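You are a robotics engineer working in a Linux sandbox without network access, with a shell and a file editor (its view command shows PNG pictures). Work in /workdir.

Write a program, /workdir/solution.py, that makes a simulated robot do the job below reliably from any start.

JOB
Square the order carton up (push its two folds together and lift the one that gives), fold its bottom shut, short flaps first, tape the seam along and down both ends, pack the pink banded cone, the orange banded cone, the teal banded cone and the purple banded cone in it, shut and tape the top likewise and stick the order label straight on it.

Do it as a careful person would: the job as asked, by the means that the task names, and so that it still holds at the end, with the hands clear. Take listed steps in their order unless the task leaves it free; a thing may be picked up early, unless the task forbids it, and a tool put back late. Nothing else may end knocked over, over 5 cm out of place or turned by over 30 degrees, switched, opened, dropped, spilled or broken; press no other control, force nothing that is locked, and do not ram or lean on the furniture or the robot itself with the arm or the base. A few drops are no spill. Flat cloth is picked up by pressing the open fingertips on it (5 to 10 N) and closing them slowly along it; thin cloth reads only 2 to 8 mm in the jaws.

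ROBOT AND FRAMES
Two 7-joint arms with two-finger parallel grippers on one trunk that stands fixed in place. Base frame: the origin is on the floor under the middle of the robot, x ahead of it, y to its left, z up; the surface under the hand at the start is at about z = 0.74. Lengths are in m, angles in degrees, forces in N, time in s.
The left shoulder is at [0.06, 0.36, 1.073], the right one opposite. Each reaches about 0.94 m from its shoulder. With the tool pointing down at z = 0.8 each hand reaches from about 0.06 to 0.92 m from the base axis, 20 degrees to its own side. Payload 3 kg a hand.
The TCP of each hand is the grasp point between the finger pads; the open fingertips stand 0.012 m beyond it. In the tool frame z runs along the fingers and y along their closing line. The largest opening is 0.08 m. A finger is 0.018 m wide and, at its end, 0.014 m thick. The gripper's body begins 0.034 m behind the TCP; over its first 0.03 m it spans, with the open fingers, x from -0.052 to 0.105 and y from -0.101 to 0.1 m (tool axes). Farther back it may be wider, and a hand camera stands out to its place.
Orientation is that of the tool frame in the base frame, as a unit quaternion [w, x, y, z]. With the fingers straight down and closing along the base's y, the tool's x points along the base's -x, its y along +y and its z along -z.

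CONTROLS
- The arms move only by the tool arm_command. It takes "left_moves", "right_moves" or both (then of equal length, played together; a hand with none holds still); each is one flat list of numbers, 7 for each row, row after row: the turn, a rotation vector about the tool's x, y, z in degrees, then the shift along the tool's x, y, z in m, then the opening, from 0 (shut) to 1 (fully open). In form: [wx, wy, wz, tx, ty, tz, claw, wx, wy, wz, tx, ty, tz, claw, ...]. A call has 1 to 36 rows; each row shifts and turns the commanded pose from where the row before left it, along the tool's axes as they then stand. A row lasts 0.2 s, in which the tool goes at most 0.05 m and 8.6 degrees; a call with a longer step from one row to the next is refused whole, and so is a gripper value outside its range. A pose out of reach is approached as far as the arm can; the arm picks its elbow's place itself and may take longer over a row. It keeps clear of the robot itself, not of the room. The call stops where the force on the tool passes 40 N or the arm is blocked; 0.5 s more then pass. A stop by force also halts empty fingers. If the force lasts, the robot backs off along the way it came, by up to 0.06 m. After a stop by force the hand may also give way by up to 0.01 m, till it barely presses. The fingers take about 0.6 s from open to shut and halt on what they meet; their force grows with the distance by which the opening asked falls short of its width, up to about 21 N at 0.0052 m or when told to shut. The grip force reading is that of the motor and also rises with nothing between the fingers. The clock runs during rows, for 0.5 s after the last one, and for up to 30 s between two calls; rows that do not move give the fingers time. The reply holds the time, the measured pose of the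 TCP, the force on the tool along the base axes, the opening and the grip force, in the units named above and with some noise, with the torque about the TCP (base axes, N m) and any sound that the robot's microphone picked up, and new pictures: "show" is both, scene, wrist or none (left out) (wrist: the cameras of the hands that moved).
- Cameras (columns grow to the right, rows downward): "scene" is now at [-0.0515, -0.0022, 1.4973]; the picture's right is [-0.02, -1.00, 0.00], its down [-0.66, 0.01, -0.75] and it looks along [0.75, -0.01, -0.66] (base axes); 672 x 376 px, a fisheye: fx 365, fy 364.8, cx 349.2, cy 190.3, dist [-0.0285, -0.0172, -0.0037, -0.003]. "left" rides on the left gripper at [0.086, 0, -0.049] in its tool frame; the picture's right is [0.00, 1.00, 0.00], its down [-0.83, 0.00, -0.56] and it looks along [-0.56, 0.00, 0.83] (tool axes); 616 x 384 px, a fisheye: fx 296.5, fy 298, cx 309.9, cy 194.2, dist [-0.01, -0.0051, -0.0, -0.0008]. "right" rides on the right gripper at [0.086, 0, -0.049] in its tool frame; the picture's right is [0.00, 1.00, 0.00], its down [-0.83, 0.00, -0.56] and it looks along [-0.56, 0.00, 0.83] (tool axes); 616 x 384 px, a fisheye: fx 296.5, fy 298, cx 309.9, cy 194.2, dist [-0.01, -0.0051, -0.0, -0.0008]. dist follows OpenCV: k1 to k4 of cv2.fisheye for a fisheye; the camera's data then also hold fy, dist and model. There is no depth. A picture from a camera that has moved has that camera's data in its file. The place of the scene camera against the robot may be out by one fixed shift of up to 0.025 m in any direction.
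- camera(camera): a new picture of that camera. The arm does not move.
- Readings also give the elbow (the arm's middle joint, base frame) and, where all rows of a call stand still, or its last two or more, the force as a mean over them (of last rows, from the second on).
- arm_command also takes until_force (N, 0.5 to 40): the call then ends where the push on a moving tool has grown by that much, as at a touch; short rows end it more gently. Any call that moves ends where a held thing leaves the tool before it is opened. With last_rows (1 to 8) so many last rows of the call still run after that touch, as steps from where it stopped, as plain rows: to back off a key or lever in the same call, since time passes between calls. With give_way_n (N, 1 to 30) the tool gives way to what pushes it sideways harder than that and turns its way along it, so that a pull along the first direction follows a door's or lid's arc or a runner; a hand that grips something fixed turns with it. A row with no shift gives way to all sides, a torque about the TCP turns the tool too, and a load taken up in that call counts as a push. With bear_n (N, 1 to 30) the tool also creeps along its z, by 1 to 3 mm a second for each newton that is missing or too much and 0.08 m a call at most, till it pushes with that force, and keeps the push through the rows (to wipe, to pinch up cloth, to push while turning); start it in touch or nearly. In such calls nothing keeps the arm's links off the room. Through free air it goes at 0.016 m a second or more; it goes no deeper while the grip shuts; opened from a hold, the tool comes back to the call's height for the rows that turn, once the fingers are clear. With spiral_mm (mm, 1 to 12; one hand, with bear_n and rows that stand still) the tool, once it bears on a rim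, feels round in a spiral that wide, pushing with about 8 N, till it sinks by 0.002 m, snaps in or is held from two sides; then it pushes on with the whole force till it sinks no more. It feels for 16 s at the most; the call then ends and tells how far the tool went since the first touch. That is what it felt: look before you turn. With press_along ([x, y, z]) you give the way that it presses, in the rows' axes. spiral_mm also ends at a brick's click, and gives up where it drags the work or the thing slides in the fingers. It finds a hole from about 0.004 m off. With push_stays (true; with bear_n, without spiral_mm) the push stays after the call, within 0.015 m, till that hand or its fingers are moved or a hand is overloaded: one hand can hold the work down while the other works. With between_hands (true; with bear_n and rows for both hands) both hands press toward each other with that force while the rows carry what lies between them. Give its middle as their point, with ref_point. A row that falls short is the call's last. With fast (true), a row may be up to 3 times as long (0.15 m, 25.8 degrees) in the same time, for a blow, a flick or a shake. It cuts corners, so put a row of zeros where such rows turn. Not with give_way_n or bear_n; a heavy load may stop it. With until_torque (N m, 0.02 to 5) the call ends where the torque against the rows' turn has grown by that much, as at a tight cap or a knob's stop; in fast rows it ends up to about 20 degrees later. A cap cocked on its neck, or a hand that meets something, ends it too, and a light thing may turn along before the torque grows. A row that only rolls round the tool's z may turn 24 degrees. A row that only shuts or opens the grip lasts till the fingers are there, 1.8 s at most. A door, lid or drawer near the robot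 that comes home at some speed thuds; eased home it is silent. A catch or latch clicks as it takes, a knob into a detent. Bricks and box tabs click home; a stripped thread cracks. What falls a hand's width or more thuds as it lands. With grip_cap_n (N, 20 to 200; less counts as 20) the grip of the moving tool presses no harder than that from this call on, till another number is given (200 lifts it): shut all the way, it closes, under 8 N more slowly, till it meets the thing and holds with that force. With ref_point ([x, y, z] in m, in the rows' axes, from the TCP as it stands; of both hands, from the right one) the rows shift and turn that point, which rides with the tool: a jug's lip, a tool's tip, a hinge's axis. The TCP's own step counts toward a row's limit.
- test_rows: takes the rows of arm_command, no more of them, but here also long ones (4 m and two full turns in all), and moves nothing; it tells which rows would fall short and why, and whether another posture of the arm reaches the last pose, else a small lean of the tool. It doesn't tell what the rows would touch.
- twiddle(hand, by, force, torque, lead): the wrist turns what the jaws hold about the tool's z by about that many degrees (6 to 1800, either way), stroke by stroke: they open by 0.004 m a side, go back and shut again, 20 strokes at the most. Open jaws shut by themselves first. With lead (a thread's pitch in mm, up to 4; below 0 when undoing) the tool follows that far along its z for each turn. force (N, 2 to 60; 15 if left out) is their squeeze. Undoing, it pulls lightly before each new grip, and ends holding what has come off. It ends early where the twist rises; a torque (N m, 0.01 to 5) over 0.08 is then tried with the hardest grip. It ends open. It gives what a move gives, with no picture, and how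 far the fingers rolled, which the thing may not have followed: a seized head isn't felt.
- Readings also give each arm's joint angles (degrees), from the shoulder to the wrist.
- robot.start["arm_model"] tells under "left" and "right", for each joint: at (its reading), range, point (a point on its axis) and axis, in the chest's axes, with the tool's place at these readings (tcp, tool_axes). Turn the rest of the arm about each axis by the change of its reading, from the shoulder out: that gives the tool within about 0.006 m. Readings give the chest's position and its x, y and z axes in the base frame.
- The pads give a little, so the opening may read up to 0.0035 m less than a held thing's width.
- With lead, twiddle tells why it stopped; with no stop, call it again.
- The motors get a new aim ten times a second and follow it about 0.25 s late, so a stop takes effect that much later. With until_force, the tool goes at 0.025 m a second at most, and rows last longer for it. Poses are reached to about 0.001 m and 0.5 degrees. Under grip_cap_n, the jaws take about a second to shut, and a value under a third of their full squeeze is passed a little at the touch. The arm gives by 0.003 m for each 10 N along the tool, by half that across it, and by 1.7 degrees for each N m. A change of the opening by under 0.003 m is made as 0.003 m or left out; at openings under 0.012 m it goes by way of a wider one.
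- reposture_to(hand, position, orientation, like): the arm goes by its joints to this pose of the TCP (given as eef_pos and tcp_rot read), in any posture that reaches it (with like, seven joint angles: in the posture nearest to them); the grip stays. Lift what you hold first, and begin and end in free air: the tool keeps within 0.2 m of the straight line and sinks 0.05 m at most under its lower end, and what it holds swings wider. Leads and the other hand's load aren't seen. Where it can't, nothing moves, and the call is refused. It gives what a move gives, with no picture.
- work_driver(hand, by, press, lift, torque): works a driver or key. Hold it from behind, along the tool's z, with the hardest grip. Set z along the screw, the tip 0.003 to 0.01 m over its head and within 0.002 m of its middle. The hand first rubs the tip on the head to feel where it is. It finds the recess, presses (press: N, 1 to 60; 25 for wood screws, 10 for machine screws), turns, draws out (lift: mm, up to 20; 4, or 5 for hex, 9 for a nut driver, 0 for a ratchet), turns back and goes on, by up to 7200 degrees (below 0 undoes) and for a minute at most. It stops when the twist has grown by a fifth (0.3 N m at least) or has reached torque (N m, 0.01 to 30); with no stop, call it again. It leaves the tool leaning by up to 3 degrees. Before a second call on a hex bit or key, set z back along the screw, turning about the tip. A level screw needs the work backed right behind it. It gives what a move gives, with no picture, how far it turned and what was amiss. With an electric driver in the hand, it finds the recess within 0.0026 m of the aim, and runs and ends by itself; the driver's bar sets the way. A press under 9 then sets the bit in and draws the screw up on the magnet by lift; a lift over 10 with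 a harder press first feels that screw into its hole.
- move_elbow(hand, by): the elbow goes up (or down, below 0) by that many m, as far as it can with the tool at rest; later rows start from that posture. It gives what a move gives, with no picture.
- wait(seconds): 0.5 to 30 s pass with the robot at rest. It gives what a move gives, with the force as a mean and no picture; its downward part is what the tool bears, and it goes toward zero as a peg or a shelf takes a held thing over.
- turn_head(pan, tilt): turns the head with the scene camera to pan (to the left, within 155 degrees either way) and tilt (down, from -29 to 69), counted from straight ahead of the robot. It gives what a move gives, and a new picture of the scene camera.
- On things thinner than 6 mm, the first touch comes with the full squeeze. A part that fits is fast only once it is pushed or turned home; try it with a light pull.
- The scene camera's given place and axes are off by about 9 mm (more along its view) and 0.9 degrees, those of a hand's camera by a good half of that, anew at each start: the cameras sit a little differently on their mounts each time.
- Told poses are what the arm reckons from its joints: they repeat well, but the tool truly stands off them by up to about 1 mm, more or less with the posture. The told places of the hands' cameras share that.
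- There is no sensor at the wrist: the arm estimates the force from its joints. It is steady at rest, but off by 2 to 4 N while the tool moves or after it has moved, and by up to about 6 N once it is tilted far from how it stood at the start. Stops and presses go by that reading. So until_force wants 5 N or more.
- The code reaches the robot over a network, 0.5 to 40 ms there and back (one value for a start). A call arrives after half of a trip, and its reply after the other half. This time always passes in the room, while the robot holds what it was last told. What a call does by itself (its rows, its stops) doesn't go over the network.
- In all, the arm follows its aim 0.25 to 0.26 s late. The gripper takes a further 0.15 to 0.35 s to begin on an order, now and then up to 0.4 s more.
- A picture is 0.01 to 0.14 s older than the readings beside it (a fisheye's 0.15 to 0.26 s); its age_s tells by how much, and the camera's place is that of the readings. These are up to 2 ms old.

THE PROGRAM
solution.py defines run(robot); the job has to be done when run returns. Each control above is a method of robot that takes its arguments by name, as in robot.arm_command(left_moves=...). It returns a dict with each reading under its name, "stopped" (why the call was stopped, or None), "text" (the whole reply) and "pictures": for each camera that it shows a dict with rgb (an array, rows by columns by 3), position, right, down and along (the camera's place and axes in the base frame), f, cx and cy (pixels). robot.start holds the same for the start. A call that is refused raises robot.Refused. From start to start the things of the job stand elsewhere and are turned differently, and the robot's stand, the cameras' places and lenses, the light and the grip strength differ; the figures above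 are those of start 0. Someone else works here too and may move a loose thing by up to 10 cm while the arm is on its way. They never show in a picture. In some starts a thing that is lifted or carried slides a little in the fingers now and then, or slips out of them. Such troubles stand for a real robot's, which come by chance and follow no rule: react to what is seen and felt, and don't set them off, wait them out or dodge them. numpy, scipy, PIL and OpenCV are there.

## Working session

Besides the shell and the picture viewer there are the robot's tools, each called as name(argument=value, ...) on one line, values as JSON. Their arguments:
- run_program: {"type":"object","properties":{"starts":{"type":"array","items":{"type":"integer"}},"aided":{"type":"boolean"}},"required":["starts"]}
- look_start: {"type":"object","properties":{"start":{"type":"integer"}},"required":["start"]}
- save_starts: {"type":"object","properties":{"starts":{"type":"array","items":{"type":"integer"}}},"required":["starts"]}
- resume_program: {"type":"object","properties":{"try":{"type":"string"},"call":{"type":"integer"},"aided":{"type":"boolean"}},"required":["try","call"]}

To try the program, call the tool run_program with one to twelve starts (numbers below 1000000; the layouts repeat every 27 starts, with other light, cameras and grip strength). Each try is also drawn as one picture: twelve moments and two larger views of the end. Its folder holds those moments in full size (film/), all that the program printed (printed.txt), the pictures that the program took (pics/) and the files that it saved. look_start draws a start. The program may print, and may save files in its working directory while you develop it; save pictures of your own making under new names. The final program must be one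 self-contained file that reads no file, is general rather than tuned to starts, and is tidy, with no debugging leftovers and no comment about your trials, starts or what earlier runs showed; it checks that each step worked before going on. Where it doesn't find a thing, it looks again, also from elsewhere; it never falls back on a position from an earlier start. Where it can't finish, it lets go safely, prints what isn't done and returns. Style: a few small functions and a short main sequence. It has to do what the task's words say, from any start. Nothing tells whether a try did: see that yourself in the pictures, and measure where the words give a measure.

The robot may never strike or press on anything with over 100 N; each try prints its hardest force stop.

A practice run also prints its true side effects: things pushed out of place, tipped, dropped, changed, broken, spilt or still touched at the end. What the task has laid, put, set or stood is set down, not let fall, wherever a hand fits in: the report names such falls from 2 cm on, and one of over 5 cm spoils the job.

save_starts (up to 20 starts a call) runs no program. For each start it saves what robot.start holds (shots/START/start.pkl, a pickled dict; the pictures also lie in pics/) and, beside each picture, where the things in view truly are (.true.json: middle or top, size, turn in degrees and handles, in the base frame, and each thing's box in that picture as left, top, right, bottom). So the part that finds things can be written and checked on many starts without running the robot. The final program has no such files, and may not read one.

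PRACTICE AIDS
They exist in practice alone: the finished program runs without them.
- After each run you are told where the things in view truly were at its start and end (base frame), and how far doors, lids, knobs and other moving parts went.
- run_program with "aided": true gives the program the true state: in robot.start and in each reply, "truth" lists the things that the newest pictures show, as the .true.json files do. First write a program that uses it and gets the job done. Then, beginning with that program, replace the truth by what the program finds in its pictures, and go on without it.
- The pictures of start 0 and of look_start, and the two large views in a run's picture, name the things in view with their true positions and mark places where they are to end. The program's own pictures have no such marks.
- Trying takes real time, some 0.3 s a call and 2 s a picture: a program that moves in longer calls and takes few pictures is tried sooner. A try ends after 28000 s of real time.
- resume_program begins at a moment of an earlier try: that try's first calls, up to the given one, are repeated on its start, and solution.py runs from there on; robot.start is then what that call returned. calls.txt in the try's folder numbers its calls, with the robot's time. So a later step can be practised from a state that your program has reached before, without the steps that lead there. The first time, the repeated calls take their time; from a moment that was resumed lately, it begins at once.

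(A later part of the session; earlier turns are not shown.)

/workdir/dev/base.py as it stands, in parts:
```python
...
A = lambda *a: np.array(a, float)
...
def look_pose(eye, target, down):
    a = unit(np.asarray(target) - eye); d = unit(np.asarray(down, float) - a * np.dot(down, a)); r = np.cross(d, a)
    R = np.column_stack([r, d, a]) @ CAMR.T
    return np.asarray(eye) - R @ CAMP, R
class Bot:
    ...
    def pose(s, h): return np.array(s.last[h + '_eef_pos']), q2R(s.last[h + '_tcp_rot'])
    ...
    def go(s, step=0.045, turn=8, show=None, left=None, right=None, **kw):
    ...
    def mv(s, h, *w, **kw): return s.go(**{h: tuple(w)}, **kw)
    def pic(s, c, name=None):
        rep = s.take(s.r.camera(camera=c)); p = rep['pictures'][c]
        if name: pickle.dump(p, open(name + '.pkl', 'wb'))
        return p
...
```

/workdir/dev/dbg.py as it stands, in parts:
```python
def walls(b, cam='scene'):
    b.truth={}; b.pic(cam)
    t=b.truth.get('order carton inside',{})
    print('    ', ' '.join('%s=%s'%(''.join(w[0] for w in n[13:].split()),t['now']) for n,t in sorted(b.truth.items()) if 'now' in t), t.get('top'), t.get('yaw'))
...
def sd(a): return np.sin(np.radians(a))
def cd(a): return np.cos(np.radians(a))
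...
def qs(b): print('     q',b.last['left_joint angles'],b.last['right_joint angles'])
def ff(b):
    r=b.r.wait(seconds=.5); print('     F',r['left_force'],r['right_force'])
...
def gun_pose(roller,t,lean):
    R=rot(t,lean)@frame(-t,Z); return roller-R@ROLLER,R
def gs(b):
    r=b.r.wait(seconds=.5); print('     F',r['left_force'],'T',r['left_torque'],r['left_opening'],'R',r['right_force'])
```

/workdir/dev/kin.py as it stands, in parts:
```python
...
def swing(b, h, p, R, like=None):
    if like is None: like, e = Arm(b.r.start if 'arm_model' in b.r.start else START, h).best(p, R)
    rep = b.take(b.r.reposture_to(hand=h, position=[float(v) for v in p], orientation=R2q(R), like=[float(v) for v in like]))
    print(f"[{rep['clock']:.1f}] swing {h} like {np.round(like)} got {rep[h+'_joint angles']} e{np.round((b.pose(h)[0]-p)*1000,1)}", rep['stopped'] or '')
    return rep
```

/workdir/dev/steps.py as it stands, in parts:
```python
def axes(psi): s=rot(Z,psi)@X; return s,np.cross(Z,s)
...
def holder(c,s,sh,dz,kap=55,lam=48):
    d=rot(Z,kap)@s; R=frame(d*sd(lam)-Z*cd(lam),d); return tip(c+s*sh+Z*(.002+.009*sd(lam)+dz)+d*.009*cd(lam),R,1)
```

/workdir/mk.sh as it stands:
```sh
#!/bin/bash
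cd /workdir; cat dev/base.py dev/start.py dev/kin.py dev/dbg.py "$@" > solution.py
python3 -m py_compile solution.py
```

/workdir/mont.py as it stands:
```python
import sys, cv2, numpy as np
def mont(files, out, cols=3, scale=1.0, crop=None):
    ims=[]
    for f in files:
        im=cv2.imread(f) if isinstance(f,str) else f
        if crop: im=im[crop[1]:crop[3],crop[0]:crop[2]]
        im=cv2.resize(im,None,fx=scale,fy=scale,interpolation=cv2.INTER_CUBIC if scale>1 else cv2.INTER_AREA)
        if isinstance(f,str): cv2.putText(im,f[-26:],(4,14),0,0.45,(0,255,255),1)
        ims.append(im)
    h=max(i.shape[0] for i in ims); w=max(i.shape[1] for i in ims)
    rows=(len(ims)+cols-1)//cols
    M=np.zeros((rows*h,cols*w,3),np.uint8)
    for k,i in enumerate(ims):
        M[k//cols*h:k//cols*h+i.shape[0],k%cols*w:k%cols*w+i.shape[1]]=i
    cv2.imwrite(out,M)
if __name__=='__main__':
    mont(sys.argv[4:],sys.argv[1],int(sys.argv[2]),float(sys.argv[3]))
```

resume_program(try="021_start16", call=106, aided=true)

```text
start 16: the program ran to its end; ended at 172 s after 36 calls; force stops 0; side effects: order carton back bottom is still touched; order carton front bottom is still touched; order gun is still touched; picture: runs/028_start16/film.png
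truly, at the start (base frame, m): pink banded cone middle [0.682, -0.276, 0.787], turned -107.0 degrees; order carton inside top [0.6, 0.175, 0.818], turned -90.0 degrees; orange banded cone middle [0.563, -0.308, 0.787], turned 139.0 degrees; teal banded cone middle [0.482, -0.264, 0.787], turned 120.0 degrees; purple banded cone middle [0.495, -0.177, 0.787], turned -10.0 degrees; order label middle [0.765, -0.175, 0.815], turned -90.0 degrees; order carton left wall middle [0.655, 0.205, 0.748], turned to 2.0 degrees (shut 90.0, open 0.0); order carton left bottom flap middle [0.56, 0.205, 0.748], turned to 0.0 degrees (shut 90.0, open 0.0); order carton front bottom flap middle [0.556, 0.175, 0.742], turned to 0.0 degrees (shut 90.0, open 0.0); order carton back wall middle [0.655, 0.025, 0.751], turned to 178.0 degrees (shut 90.0, open 0.0); order carton back bottom flap middle [0.556, 0.025, 0.751], turned to 0.0 degrees (shut 90.0, open 0.0); order carton left top flap middle [0.75, 0.205, 0.748], turned to 0.0 degrees (shut 90.0, open 0.0); order carton front top flap middle [0.754, 0.175, 0.742], turned to 0.0 degrees (shut 90.0, open 0.0); order carton right wall middle [0.655, -0.005, 0.744], turned to 2.0 degrees (shut 90.0, open 0.0); order carton right bottom flap middle [0.56, -0.005, 0.744], turned to -0.0 degrees (shut 90.0, open 0.0); order carton back top flap middle [0.754, 0.025, 0.751], turned to 0.0 degrees (shut 90.0, open 0.0)
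truly, at the end (base frame, m): order carton middle [0.577, 0.133, 0.876], turned -162.0 degrees; pink banded cone middle [0.682, -0.276, 0.787], turned -107.0 degrees; order carton inside top [0.6, 0.06, 0.931], turned -162.0 degrees; orange banded cone middle [0.563, -0.308, 0.787], turned 139.0 degrees; teal banded cone middle [0.482, -0.264, 0.787], turned 120.0 degrees; purple banded cone middle [0.495, -0.177, 0.787], turned -10.0 degrees; order label middle [0.765, -0.175, 0.815], turned -90.0 degrees; order carton left bottom flap middle [0.665, 0.081, 0.933], turned to 90.0 degrees (shut 90.0, open 0.0); order carton front bottom flap middle [0.588, 0.097, 0.937], turned to 90.3 degrees (shut 90.0, open 0.0); order carton back bottom flap middle [0.612, 0.023, 0.937], turned to 90.3 degrees (shut 90.0, open 0.0); red tape gun middle [0.365, -0.015, 0.978], turned 16.0 degrees; order carton left wall middle [0.702, 0.092, 0.876], turned to 89.8 degrees (shut 90.0, open 0.0); order carton right bottom flap middle [0.535, 0.039, 0.933], turned to 90.0 degrees (shut 90.0, open 0.0); order carton back wall middle [0.623, -0.013, 0.876], turned to 90.2 degrees (shut 90.0, open 0.0); order carton right wall middle [0.498, 0.027, 0.876], turned to 89.8 degrees (shut 90.0, open 0.0); order carton left top flap middle [0.703, 0.092, 0.781], turned to -1.0 degrees (shut 90.0, open 0.0)
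truly, parts that move: order carton left wall turns from 90 (shut) to 0 (open) degrees: 2 at the start, 2 to 95.1 on the way, 89.8 at the end; order carton left bottom flap turns from 90 (shut) to 0 (open) degrees: 0 at the start, 0 to 155.9 on the way, 90 at the end; order carton front bottom flap turns from 90 (shut) to 0 (open) degrees: 0 at the start, 0 to 90.4 on the way, 90.3 at the end; order carton back wall turns from 90 (shut) to 0 (open) degrees: 178 at the start, 84.9 to 178 on the way, 90.2 at the end; order carton back bottom flap turns from 90 (shut) to 0 (open) degrees: 0 at the start, -0.5 to 90.4 on the way, 90.3 at the end; order carton left top flap turns from 90 (shut) to 0 (open) degrees: 0 at the start, -1.1 to 0 on the way, -1 at the end; order carton front top flap turns from 90 (shut) to 0 (open) degrees: 0 at the start, 0 to 0.8 on the way, -0 at the end; order carton right wall turns from 90 (shut) to 0 (open) degrees: 2 at the start, 2 to 95.1 on the way, 89.8 at the end
.9, 29.2, 67.1, -97.2] e[-0.4  0.3  0. ] 
[137.5] l p[0.5667 0.1641 1.0057] e[-0.1  0.6  0. ] a0.3 F[1.7 0.  0.7] o0.0796 g0.1  
[137.5] r p[ 0.6314 -0.0423  1.0056] e[ 0.2 -0.8 -0.1] a0.3 F[-4.3 -0.4 -1. ] o0.08 g0.1  
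[139.6] l p[0.5873 0.0971 0.9531] e[ 0.4 -2.5  7.3] a0.2 F[ 3.2 -6.  13. ] o0.0794 g0.0  
[139.6] r p[0.6102 0.0261 0.9535] e[-0.9  3.7  7.7] a0.5 F[-4.5  5.6 12.2] o0.08 g0.1  
     F [3.3, -6.2, 12.8] [-4.7, 5.2, 12.7]
     bbf=90.4 btf=0.6 bw=90.0 fbf=90.4 ftf=0.7 lbf=91.3 lw=90.0 rbf=91.3 rw=90.0 [0.599, 0.063, 0.931] -162.0
[143.0] l p[0.5727 0.145  1.0811] e[-0.6  2.1 -6.5] a0.3 F[ 1.  -0.6  1. ] o0.0796 g0.1  
[143.0] r p[ 0.6253 -0.0238  1.0805] e[ 0.6 -2.9 -7.1] a0.3 F[-2.   0.5 -0.9] o0.08 g0.0  
     bbf=47.3 btf=1.1 bw=90.1 fbf=47.2 ftf=0.8 lbf=86.7 lw=89.9 rbf=86.7 rw=89.9 [0.599, 0.063, 0.931] -162.0
     box [0.599  0.0625 0.937 ] 17.7
[144.8] l p[0.5495 0.3803 1.0998] e[-0.5  0.3 -0.2] a0.2 F[ 1.7 -1.   1.1] o0.0796 g0.1  
[149.9] swing right like [ 34.  21.   0. 104.  64.  31.  92.] got [36.3, 20.9, -2.0, 103.4, 64.4, 31.2, 91.8] e[ 0.2  0.4 -0.6] 
[150.8] r p[0.6457 0.0746 1.0092] e[-0.1 -0.3  0.5] a0.3 F[-4.7  1.7 -1. ] o0.08 g0.0  
[152.7] r p[0.6462 0.0754 0.9532] e[0.4 0.5 7.5] a0.4 F[-4.   3.1 12.3] o0.08 g0.1  
     F [1.3, -1.4, 1.0] [-4.0, 2.9, 11.7]
     bbf=90.1 bw=90.2 fbf=90.3 ftf=-0.0 lbf=90.0 ltf=-1.0 lw=89.8 rbf=90.0 rw=89.8 [0.6, 0.06, 0.931] -162.0
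     box [0.6    0.0595 0.937 ] 17.7
[156.7] swing left like [ -2.  -4.  -0. 135.   0.  49.  -2.] got [-0.4, -4.6, -1.9, 135.2, -0.3, 49.3, -2.2] e[-0.1 -0.6  0.2] 
[158.3] l p[0.6127 0.3667 0.8304] e[0.2 0.2 0.4] a0.2 F[ 0.  -1.8  1.1] o0.0636 g0.0  
[159.2] l p[0.6119 0.366  0.7696] e[-0.6 -0.5 -0.4] a0.2 F[-0.1 -2.3  0.6] o0.0636 g0.0  
[160.7] l p[0.6116 0.3663 0.7692] e[-0.3  0.3 -0.4] a0.0 F[-0.2 -1.6  0.7] o0.0219 g29.7  
[162.6] l p[0.6133 0.3661 1.0204] e[ 0.8 -0.4  0.4] a0.5 F[ 0.3 -0.9 -2.8] o0.0219 g30.2  
     F [0.4, -0.9, -2.8] T [-0.11, 0.38, 0.1] 0.0219 R [-6.1, 0.7, 11.0]
[167.1] swing left like [ -2. -27.  -0. 158. 100.  78.  49.] got [0.1, -27.2, -2.2, 157.3, 99.5, 77.5, 48.6] e[ 0.3 -0.1  0.1] 
[169.1] l p[0.3223 0.0749 1.0976] e[-0.  -1.1 -0.5] a0.5 F[ 2.5  0.2 -5.6] o0.0219 g29.5  
[170.9] l p[ 0.3577 -0.0175  1.0234] e[0.3 0.3 0.3] a0.3 F[ 3.7  0.3 -4.2] o0.0219 g30.4  
     F [3.8, -0.3, -4.0] T [0.08, 0.2, -0.07] 0.0219 R [-3.9, 2.7, 11.4]
     q [53.1, -11.4, -11.9, 161.0, 144.8, 63.5, -15.5] [32.7, 29.8, 2.9, 102.9, 77.6, 26.6, 75.8]
```

```bash
cd /workdir && tail -1 runs/028_start16/calls.txt; cat > dev/e16.py <<'EOF'
def run(robot):
    b = Bot(robot); b.claw={'left':0,'right':1}
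    c=A(.6,.0595,.937); s,t=axes(17.7); ln=-30
    b.mv('left',*gun_pose(c-s*.120-Z*.055,t,ln),step=.01); gs(b)
    b.mv('left',*gun_pose(c-s*.114-Z*.055,t,ln),step=.01); gs(b)
    for z in (-.03,-.003):
        b.mv('left',*gun_pose(c-s*.114+Z*z,t,ln),step=.005); gs(b)
    b.go(left=[gun_pose(c+(-s*.106)+(-s*cd(a)+Z*sd(a))*.009,t,ln) for a in (30,60,90)],step=.005); gs(b)
    b.mv('left',*gun_pose(c-s*.085+Z*.008,t,ln),step=.005); gs(b); walls(b)
    b.mv('right',b.pose('right')[0]+Z*.03-t*.02); b.mv('right',b.pose('right')[0]+Z*.03-t*.15); walls(b)
    swing(b,'right',*look_pose(c-s*.13-t*.2+Z*.06,c-s*.07-Z*.01,t-Z)); b.pic('right')
    b.mv('left',*gun_pose(c-s*.04+Z*.008,t,ln),step=.01); gs(b); b.pic('right'); walls(b)
    b.mv('left',*gun_pose(c-s*.04+Z*.008,t,20),step=.02); gs(b); b.pic('right')
    b.mv('left',*gun_pose(c+s*.02+Z*.008,t,20),step=.01); gs(b); b.pic('right'); walls(b); print(list(b.truth))
EOF
./mk.sh dev/steps.py dev/e16.py
```

```text
142 172.0 s camera
```

resume_program(try="028_start16", call=142, aided=true)

```text
start 16: the program ran to its end; ended at 201 s after 29 calls; force stops 0; side effects: order gun is still touched; picture: runs/029_start16/film.png
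truly, at the start (base frame, m): pink banded cone middle [0.682, -0.276, 0.787], turned -107.0 degrees; order carton inside top [0.6, 0.175, 0.818], turned -90.0 degrees; orange banded cone middle [0.563, -0.308, 0.787], turned 139.0 degrees; teal banded cone middle [0.482, -0.264, 0.787], turned 120.0 degrees; purple banded cone middle [0.495, -0.177, 0.787], turned -10.0 degrees; order label middle [0.765, -0.175, 0.815], turned -90.0 degrees; order carton left wall middle [0.655, 0.205, 0.748], turned to 2.0 degrees (shut 90.0, open 0.0); order carton left bottom flap middle [0.56, 0.205, 0.748], turned to 0.0 degrees (shut 90.0, open 0.0); order carton front bottom flap middle [0.556, 0.175, 0.742], turned to 0.0 degrees (shut 90.0, open 0.0); order carton back wall middle [0.655, 0.025, 0.751], turned to 178.0 degrees (shut 90.0, open 0.0); order carton back bottom flap middle [0.556, 0.025, 0.751], turned to 0.0 degrees (shut 90.0, open 0.0); order carton left top flap middle [0.75, 0.205, 0.748], turned to 0.0 degrees (shut 90.0, open 0.0); order carton front top flap middle [0.754, 0.175, 0.742], turned to 0.0 degrees (shut 90.0, open 0.0); order carton right wall middle [0.655, -0.005, 0.744], turned to 2.0 degrees (shut 90.0, open 0.0); order carton right bottom flap middle [0.56, -0.005, 0.744], turned to -0.0 degrees (shut 90.0, open 0.0); order carton back top flap middle [0.754, 0.025, 0.751], turned to 0.0 degrees (shut 90.0, open 0.0)
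truly, at the end (base frame, m): order carton middle [0.582, 0.136, 0.876], turned -162.0 degrees; pink banded cone middle [0.682, -0.276, 0.787], turned -107.0 degrees; order carton inside top [0.606, 0.063, 0.931], turned -162.0 degrees; teal banded cone middle [0.482, -0.264, 0.787], turned 120.0 degrees; purple banded cone middle [0.495, -0.177, 0.787], turned -10.0 degrees; order label middle [0.765, -0.175, 0.815], turned -90.0 degrees; red tape gun middle [0.621, 0.067, 1.1], turned -163.0 degrees; order carton right wall middle [0.504, 0.03, 0.876], turned to 89.8 degrees (shut 90.0, open 0.0); order carton right bottom flap middle [0.541, 0.042, 0.933], turned to 90.0 degrees (shut 90.0, open 0.0); order carton back wall middle [0.63, -0.01, 0.876], turned to 90.2 degrees (shut 90.0, open 0.0); order carton back bottom flap middle [0.618, 0.026, 0.937], turned to 90.3 degrees (shut 90.0, open 0.0); order carton left bottom flap middle [0.671, 0.084, 0.933], turned to 90.0 degrees (shut 90.0, open 0.0); order carton front bottom flap middle [0.594, 0.1, 0.937], turned to 90.3 degrees (shut 90.0, open 0.0); order carton right top flap middle [0.505, 0.03, 0.781], turned to 0.9 degrees (shut 90.0, open 0.0); order carton back top flap middle [0.629, -0.009, 0.778], turned to 1.1 degrees (shut 90.0, open 0.0); order carton left wall middle [0.708, 0.096, 0.876], turned to 89.8 degrees (shut 90.0, open 0.0)
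truly, parts that move: order carton left wall turns from 90 (shut) to 0 (open) degrees: 2 at the start, 2 to 95.1 on the way, 89.8 at the end; order carton left bottom flap turns from 90 (shut) to 0 (open) degrees: 0 at the start, 0 to 155.9 on the way, 90 at the end; order carton front bottom flap turns from 90 (shut) to 0 (open) degrees: 0 at the start, 0 to 90.4 on the way, 90.3 at the end; order carton back wall turns from 90 (shut) to 0 (open) degrees: 178 at the start, 84.9 to 178 on the way, 90.2 at the end; order carton back bottom flap turns from 90 (shut) to 0 (open) degrees: 0 at the start, -0.5 to 90.4 on the way, 90.3 at the end; order carton left top flap turns from 90 (shut) to 0 (open) degrees: 0 at the start, -1.1 to 0 on the way, -1 at the end; order carton front top flap turns from 90 (shut) to 0 (open) degrees: 0 at the start, 0 to 0.8 on the way, -0 at the end; order carton right wall turns from 90 (shut) to 0 (open) degrees: 2 at the start, 2 to 95.1 on the way, 89.8 at the end
3.9] o0.022 g30.1  ['heard: rip']
     F [-0.4, -0.9, -4.4] T [-0.15, 0.63, 0.05] 0.022 R [-3.7, 2.3, 11.8]
[177.4] l p[ 0.3772 -0.0123  1.0482] e[-0.3 -0.8  0.1] a0.4 F[ 0.7  0.  -6.2] o0.022 g30.0  ['heard: rip']
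     F [0.2, -0.7, -6.0] T [-0.29, 0.65, -0.14] 0.022 R [-3.8, 2.5, 11.6]
[180.2] l p[ 0.3762 -0.0112  1.0743] e[-1.3  0.3 -0.8] a0.3 F[-0.9  0.7 -5.8] o0.022 g29.8  ['heard: rip']
     F [-1.0, 0.7, -5.7] T [-0.36, 0.57, -0.01] 0.022 R [-3.8, 2.6, 11.7]
[182.6] l p[ 0.3854 -0.0093  1.09  ] e[ 0.3 -0.2  2.9] a1.0 F[-1.3 -0.5  0. ] o0.0219 g29.6  ['heard: rip']
     F [0.0, -0.4, -0.8] T [-0.18, -0.25, 0.04] 0.0219 R [-3.7, 2.6, 11.8]
[185.1] l p[ 0.4071 -0.0019  1.0872] e[2.  0.8 1.1] a2.1 F[2.5 0.4 3.6] o0.0222 g30.2  ['heard: rip']
     F [2.5, 0.4, 3.7] T [0.22, -0.75, 0.01] 0.0222 R [-3.8, 1.6, 12.1]
     bbf=90.3 bw=90.2 fbf=90.3 lbf=90.0 ltf=-1.0 lw=89.8 rbf=90.0 rw=89.8 [0.606, 0.062, 0.931] -162.0
[187.0] r p[0.6518 0.0561 0.9763] e[-0.4 -0.1 -6.8] a0.4 F[-5.   1.6  0.2] o0.08 g0.1  
[189.1] r p[ 0.6974 -0.0857  1.0058] e[-0.   1.1 -0.5] a0.0 F[-4.1  3.1 -0.4] o0.08 g0.0  
     bbf=90.3 btf=1.9 bw=90.2 fbf=90.3 lbf=90.0 lw=89.8 rbf=90.0 rw=89.8 [0.606, 0.062, 0.931] -162.0
[192.0] swing right like [  7.  27.   0. 139. 112.  98.  37.] got [7.1, 26.6, 0.1, 138.7, 112.2, 97.5, 37.3] e[ 0.2 -0.3  0.2] 
[193.6] l p[0.4473 0.0109 1.0844] e[-0.7 -0.1 -1.7] a0.2 F[1.8 0.6 4.7] o0.0232 g29.9  ['heard: rip']
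     F [2.2, 0.6, 4.3] T [0.29, -0.85, 0.01] 0.0232 R [-10.8, 1.7, -4.5]
     bbf=90.3 btf=1.9 bw=90.2 fbf=90.3 lbf=90.0 lw=89.8 rbf=90.0 rtf=0.9 rw=89.8 [0.606, 0.062, 0.931] -162.0
[196.8] l p[0.5936 0.0573 1.129 ] e[1.9 0.5 1.7] a0.4 F[ 1.4  0.8 17.5] o0.0302 g30.2  ['heard: rip, rip']
     F [1.5, 0.9, 17.7] T [0.12, -0.72, 0.15] 0.0302 R [-10.3, 1.2, -3.8]
[199.6] l p[0.6488 0.0754 1.1226] e[-0.   0.3 -4.7] a2.8 F[ 2.5  0.9 13. ] o0.0222 g30.1  ['heard: rip']
     F [2.4, 0.9, 13.1] T [-0.15, 0.65, 0.03] 0.0222 R [-9.7, 1.5, -4.0]
     bbf=90.3 btf=1.1 bw=90.2 fbf=90.3 lbf=90.0 lw=89.8 rbf=90.0 rtf=0.9 rw=89.8 [0.606, 0.063, 0.931] -162.0
['order carton', 'pink banded cone', 'order carton inside', 'teal banded cone', 'purple banded cone', 'order label', 'red tape gun', 'order carton right wall', 'order carton right bottom flap', 'order carton back wall', 'order carton back bottom flap', 'order carton left bottom flap', 'order carton front bottom flap', 'order carton right top flap', 'order carton back top flap', 'order carton left wall']
```

```bash
cd /workdir && head -3 runs/029_start16/printed.txt | cut -c1-200; python3 mont.py v/a.png 2 1.2 $(ls runs/029_start16/pics/*right.png | tail -4) $(ls runs/029_start16/pics/*scene.png | tail -2)
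```

```text
[172.9] l p[ 0.3707 -0.0133  1.0234] e[-1.1  0.   0.3] a0.5 F[ 1.9 -0.1 -4.3] o0.0219 g29.7  
     F [2.0, 0.2, -4.4] T [-0.23, 0.4, -0.02] 0.0219 R [-3.8, 2.5, 11.3]
[174.7] l p[ 0.3773 -0.0119  1.0229] e[-0.2 -0.4 -0.2] a0.6 F[-0.9 -1.  -3.9] o0.022 g30.1  ['heard: rip']
```

View /workdir/v/a.png

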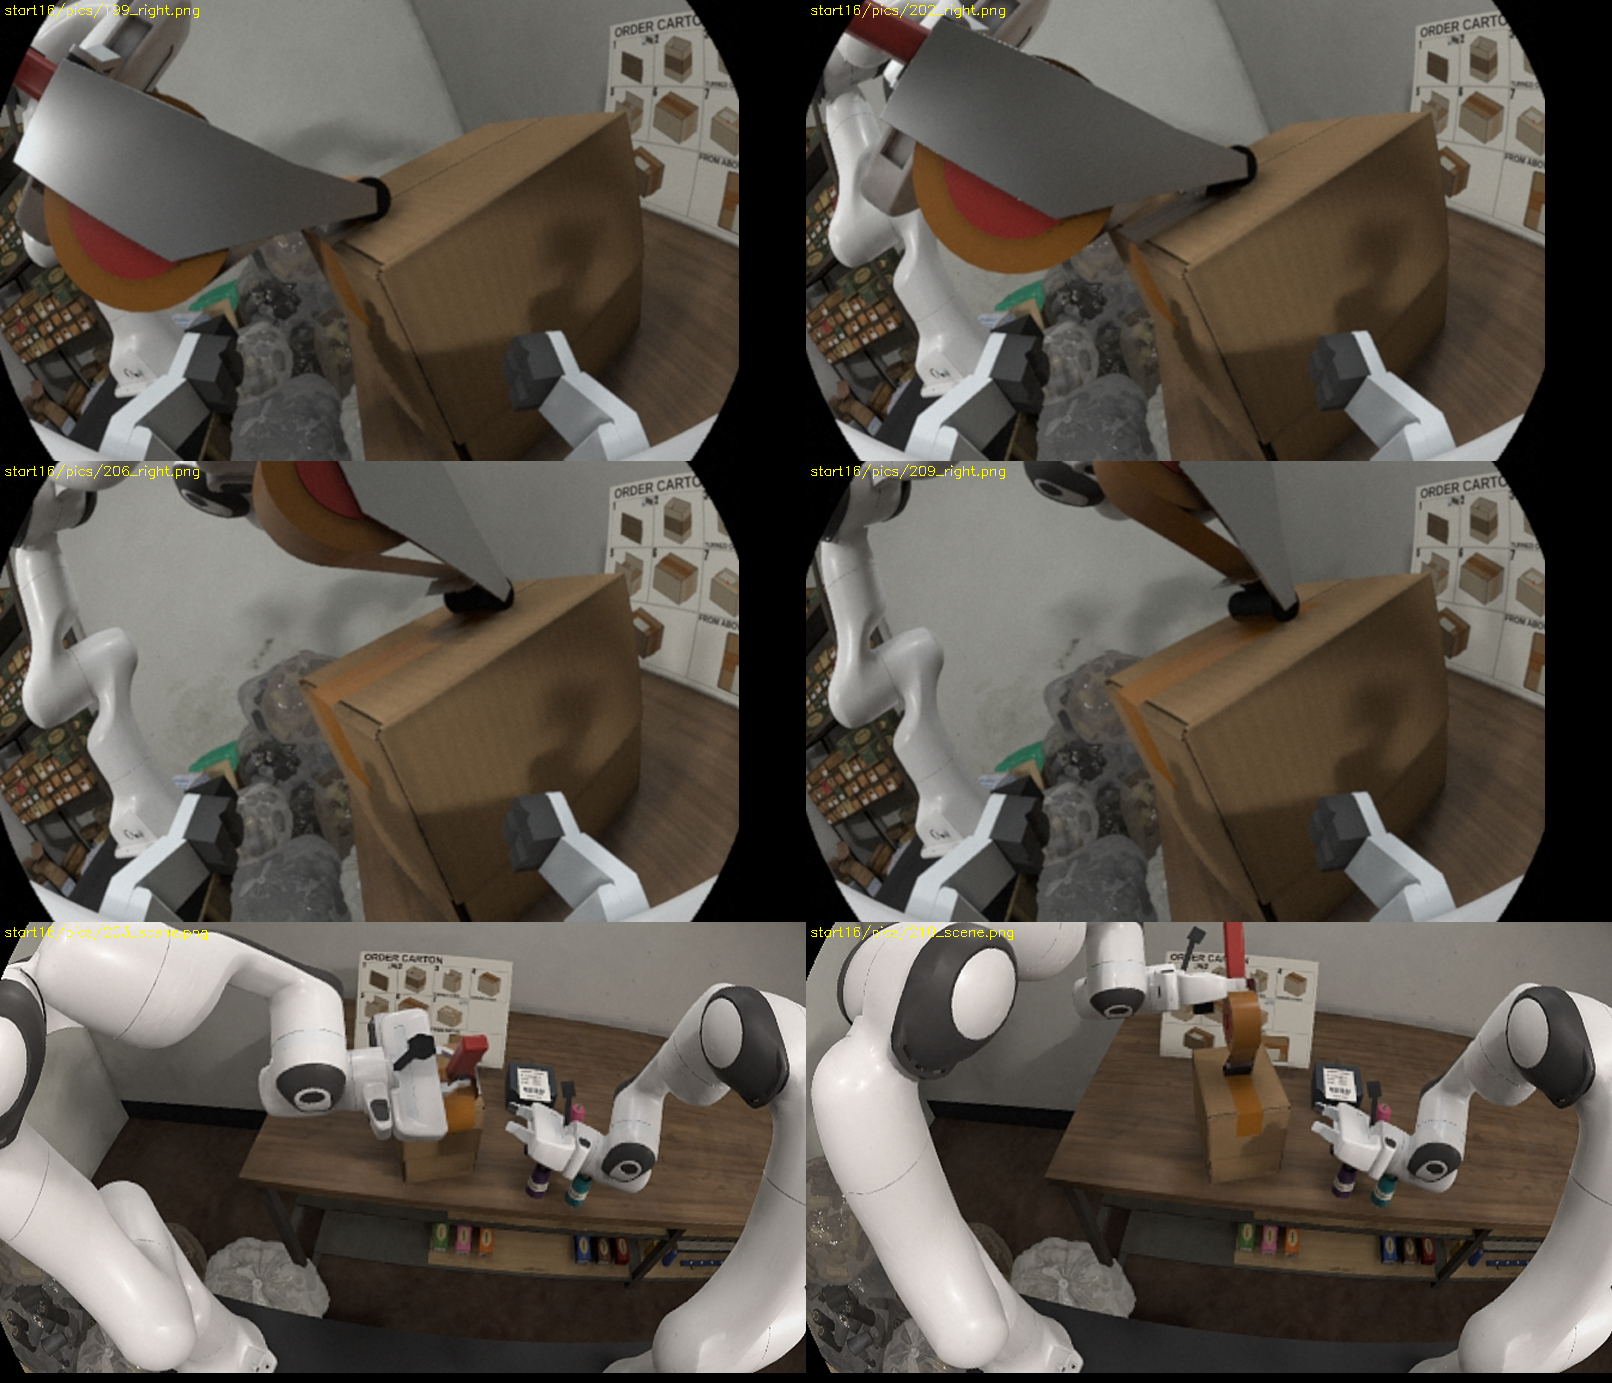

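```bash
cd /workdir && tail -1 runs/029_start16/calls.txt; cat > dev/e17.py <<'EOF'
def run(robot):
    b = Bot(robot); b.claw={'left':0,'right':1}
    c=A(.606,.063,.937); s,t=axes(17.7)
    b.go(left=[gun_pose(c+s*x+Z*.010,t,l) for x,l in ((.05,25),(.09,35))],step=.01); gs(b)
    swing(b,'right',*holder(c-t*.1,s,-.05,.08,80)[:2]); b.mv('right',*holder(c,s,-.05,.02,80)); b.mv('right',*holder(c,s,-.05,-.010,80),step=.005); ff(b)
    b.mv('left',*gun_pose(c+s*.105+Z*.009,t,45),step=.005); gs(b)
    b.go(left=[gun_pose(c+(s*.105)+(s*sd(a)+Z*cd(a))*.009,t,45+a/7) for a in (30,60,90)],step=.005); gs(b)
    for z in (-.02,-.04,-.06):
        b.mv('left',*gun_pose(c+s*.112+Z*z,t,58),step=.005); gs(b)
    qs(b); walls(b)
    for l in (48,38,28,18):
        b.mv('left',*gun_pose(c+s*.116-Z*.06,t,l),turn=3); gs(b)
    b.mv('left',*gun_pose(c+s*.16-Z*.065,t,30),step=.005); gs(b)
    b.mv('left',*gun_pose(c+s*.17+t*.1+Z*.05,t,20),step=.02); gs(b); walls(b)
    b.mv('right',*holder(c,s,-.05,.08,80)); walls(b)
    swing(b,'right',*look_pose(c+s*.19-t*.13+Z*.08,c+s*.1-Z*.03,t-Z)); b.pic('right')
EOF
./mk.sh dev/steps.py dev/e17.py
```

```text
171 200.7 s camera
```

resume_program(try="029_start16", call=171, aided=true)

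```text
start 16: the program crashed; ended at 246 s after 33 calls; force stops 0; side effects: order gun is still touched; picture: runs/030_start16/film.png
truly, at the start (base frame, m): pink banded cone middle [0.682, -0.276, 0.787], turned -107.0 degrees; order carton inside top [0.6, 0.175, 0.818], turned -90.0 degrees; orange banded cone middle [0.563, -0.308, 0.787], turned 139.0 degrees; teal banded cone middle [0.482, -0.264, 0.787], turned 120.0 degrees; purple banded cone middle [0.495, -0.177, 0.787], turned -10.0 degrees; order label middle [0.765, -0.175, 0.815], turned -90.0 degrees; order carton left wall middle [0.655, 0.205, 0.748], turned to 2.0 degrees (shut 90.0, open 0.0); order carton left bottom flap middle [0.56, 0.205, 0.748], turned to 0.0 degrees (shut 90.0, open 0.0); order carton front bottom flap middle [0.556, 0.175, 0.742], turned to 0.0 degrees (shut 90.0, open 0.0); order carton back wall middle [0.655, 0.025, 0.751], turned to 178.0 degrees (shut 90.0, open 0.0); order carton back bottom flap middle [0.556, 0.025, 0.751], turned to 0.0 degrees (shut 90.0, open 0.0); order carton left top flap middle [0.75, 0.205, 0.748], turned to 0.0 degrees (shut 90.0, open 0.0); order carton front top flap middle [0.754, 0.175, 0.742], turned to 0.0 degrees (shut 90.0, open 0.0); order carton right wall middle [0.655, -0.005, 0.744], turned to 2.0 degrees (shut 90.0, open 0.0); order carton right bottom flap middle [0.56, -0.005, 0.744], turned to -0.0 degrees (shut 90.0, open 0.0); order carton back top flap middle [0.754, 0.025, 0.751], turned to 0.0 degrees (shut 90.0, open 0.0)
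truly, at the end (base frame, m): order carton middle [0.582, 0.136, 0.876], turned -162.0 degrees; pink banded cone middle [0.682, -0.276, 0.787], turned -107.0 degrees; order carton inside top [0.606, 0.063, 0.931], turned -162.0 degrees; orange banded cone middle [0.563, -0.308, 0.787], turned 139.0 degrees; teal banded cone middle [0.482, -0.264, 0.787], turned 120.0 degrees; purple banded cone middle [0.495, -0.177, 0.787], turned -10.0 degrees; order label middle [0.765, -0.175, 0.815], turned -90.0 degrees; red tape gun middle [0.742, 0.212, 1.146], turned -161.0 degrees; order carton right bottom flap middle [0.54, 0.042, 0.933], turned to 90.3 degrees (shut 90.0, open 0.0); order carton back bottom flap middle [0.617, 0.026, 0.937], turned to 90.3 degrees (shut 90.0, open 0.0); order carton front bottom flap middle [0.594, 0.1, 0.937], turned to 90.3 degrees (shut 90.0, open 0.0); order carton left bottom flap middle [0.671, 0.085, 0.933], turned to 90.3 degrees (shut 90.0, open 0.0); order carton right wall middle [0.504, 0.03, 0.876], turned to 89.8 degrees (shut 90.0, open 0.0); order carton back wall middle [0.629, -0.01, 0.876], turned to 90.2 degrees (shut 90.0, open 0.0); order carton left wall middle [0.707, 0.096, 0.876], turned to 89.8 degrees (shut 90.0, open 0.0); order carton right top flap middle [0.505, 0.031, 0.782], turned to 0.9 degrees (shut 90.0, open 0.0)
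truly, parts that move: order carton left wall turns from 90 (shut) to 0 (open) degrees: 2 at the start, 2 to 89.8 on the way, 89.8 at the end; order carton left bottom flap turns from 90 (shut) to 0 (open) degrees: 0 at the start, 0 to 90.3 on the way, 90.3 at the end; order carton front bottom flap turns from 90 (shut) to 0 (open) degrees: 0 at the start, 0 to 90.3 on the way, 90.3 at the end; order carton back wall turns from 90 (shut) to 0 (open) degrees: 178 at the start, 90.2 to 178 on the way, 90.2 at the end; order carton back bottom flap turns from 90 (shut) to 0 (open) degrees: 0 at the start, 0 to 90.3 on the way, 90.3 at the end; order carton left top flap turns from 90 (shut) to 0 (open) degrees: 0 at the start, 0 to 0 on the way, 0 at the end; order carton front top flap turns from 90 (shut) to 0 (open) degrees: 0 at the start, 0 to 1.1 on the way, 1 at the end; order carton right wall turns from 90 (shut) to 0 (open) degrees: 2 at the start, 2 to 89.8 on the way, 89.8 at the end
3.2] T [0.36, -0.71, -0.13] 0.022 R [-4.7, -0.2, 18.2]
     q [20.3, 52.8, -24.8, 76.4, 118.6, 83.0, 113.1] [25.3, 21.0, 6.7, 115.0, 67.9, 45.2, 62.0]
     bbf=90.3 bw=90.2 fbf=90.3 lbf=90.0 lw=89.8 rbf=90.0 rtf=0.9 rw=89.8 [0.606, 0.063, 0.931] -162.0
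[228.4] l p[0.8241 0.1324 1.0236] e[-0.2 -0.3  0.3] a1.0 F[ 4.7  1.8 -4.6] o0.022 g30.4  
     F [4.7, 1.7, -4.3] T [0.22, -0.37, 0.0] 0.022 R [-4.8, 0.4, 17.6]
[230.9] l p[0.7987 0.1247 1.0413] e[0.2 0.3 0.6] a0.1 F[ 5.2  1.3 -3.4] o0.022 g29.6  
     F [5.5, 1.6, -3.4] T [0.33, -0.54, -0.11] 0.022 R [-4.9, 0.2, 17.8]
[233.2] l p[0.7726 0.1169 1.0568] e[2.5 1.5 3.6] a0.7 F[12.   2.6  1.3] o0.0224 g30.2  
     F [12.2, 3.8, 3.3] T [0.25, -0.82, 0.05] 0.0224 R [-5.5, 0.1, 18.5]
[235.6] l p[0.7402 0.1062 1.0667] e[0.  0.4 6.4] a0.5 F[12.7  4.5 12.6] o0.0247 g30.6  
     F [12.4, 5.3, 13.0] T [0.18, -0.71, 0.06] 0.0247 R [-4.4, -1.2, 17.4]
[240.6] l p[0.815  0.1281 1.034 ] e[ -2.9  -2.5 -12.1] a1.3 F[ 3.   0.  -4.8] o0.022 g30.0  
     F [3.3, 0.2, -4.7] T [-0.1, -0.02, 0.04] 0.022 R [-5.1, -0.3, 18.5]
[243.9] l p[0.7673 0.2196 1.169 ] e[-0.   0.2 -0.3] a0.5 F[ 4.8  0.9 -5.7] o0.022 g30.1  
     F [3.9, 0.7, -5.8] T [0.12, -0.09, -0.08] 0.022 R [-4.9, 0.3, 18.2]
     bbf=90.3 bw=90.2 fbf=90.3 lbf=90.3 lw=89.8 rbf=90.3 rtf=0.9 rw=89.8 [0.606, 0.063, 0.931] -162.0
[245.9] r p[0.5573 0.0449 1.0236] e[ -1.5  -0.  -10.1] a0.6 F[-5.3  1.5 -1. ] o0.08 g0.0  
     bbf=90.3 bw=90.2 fbf=90.3 lbf=90.3 lw=89.8 rbf=90.3 rtf=0.9 rw=89.8 [0.606, 0.063, 0.931] -162.0
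Traceback (most recent call last):
  File "solution.py", line 184, in run
    swing(b,'right',*look_pose(c+s*.19-t*.13+Z*.08,c+s*.1-Z*.03,t-Z)); b.pic('right')
    ~~~~~^^^^^^^^^^^^^^^^^^^^^^^^^^^^^^^^^^^^^^^^^^^^^^^^^^^^^^^^^^^^
  File "solution.py", line 106, in swing
    rep = b.take(b.r.reposture_to(hand=h, position=[float(v) for v in p], orientation=R2q(R), like=[float(v) for v in like]))
                 ~~~~~~~~~~~~~~~~^^^^^^^^^^^^^^^^^^^^^^^^^^^^^^^^^^^^^^^^^^^^^^^^^^^^^^^^^^^^^^^^^^^^^^^^^^^^^^^^^^^^^^^^^^^
Refused: it found no way there; nothing moved
```

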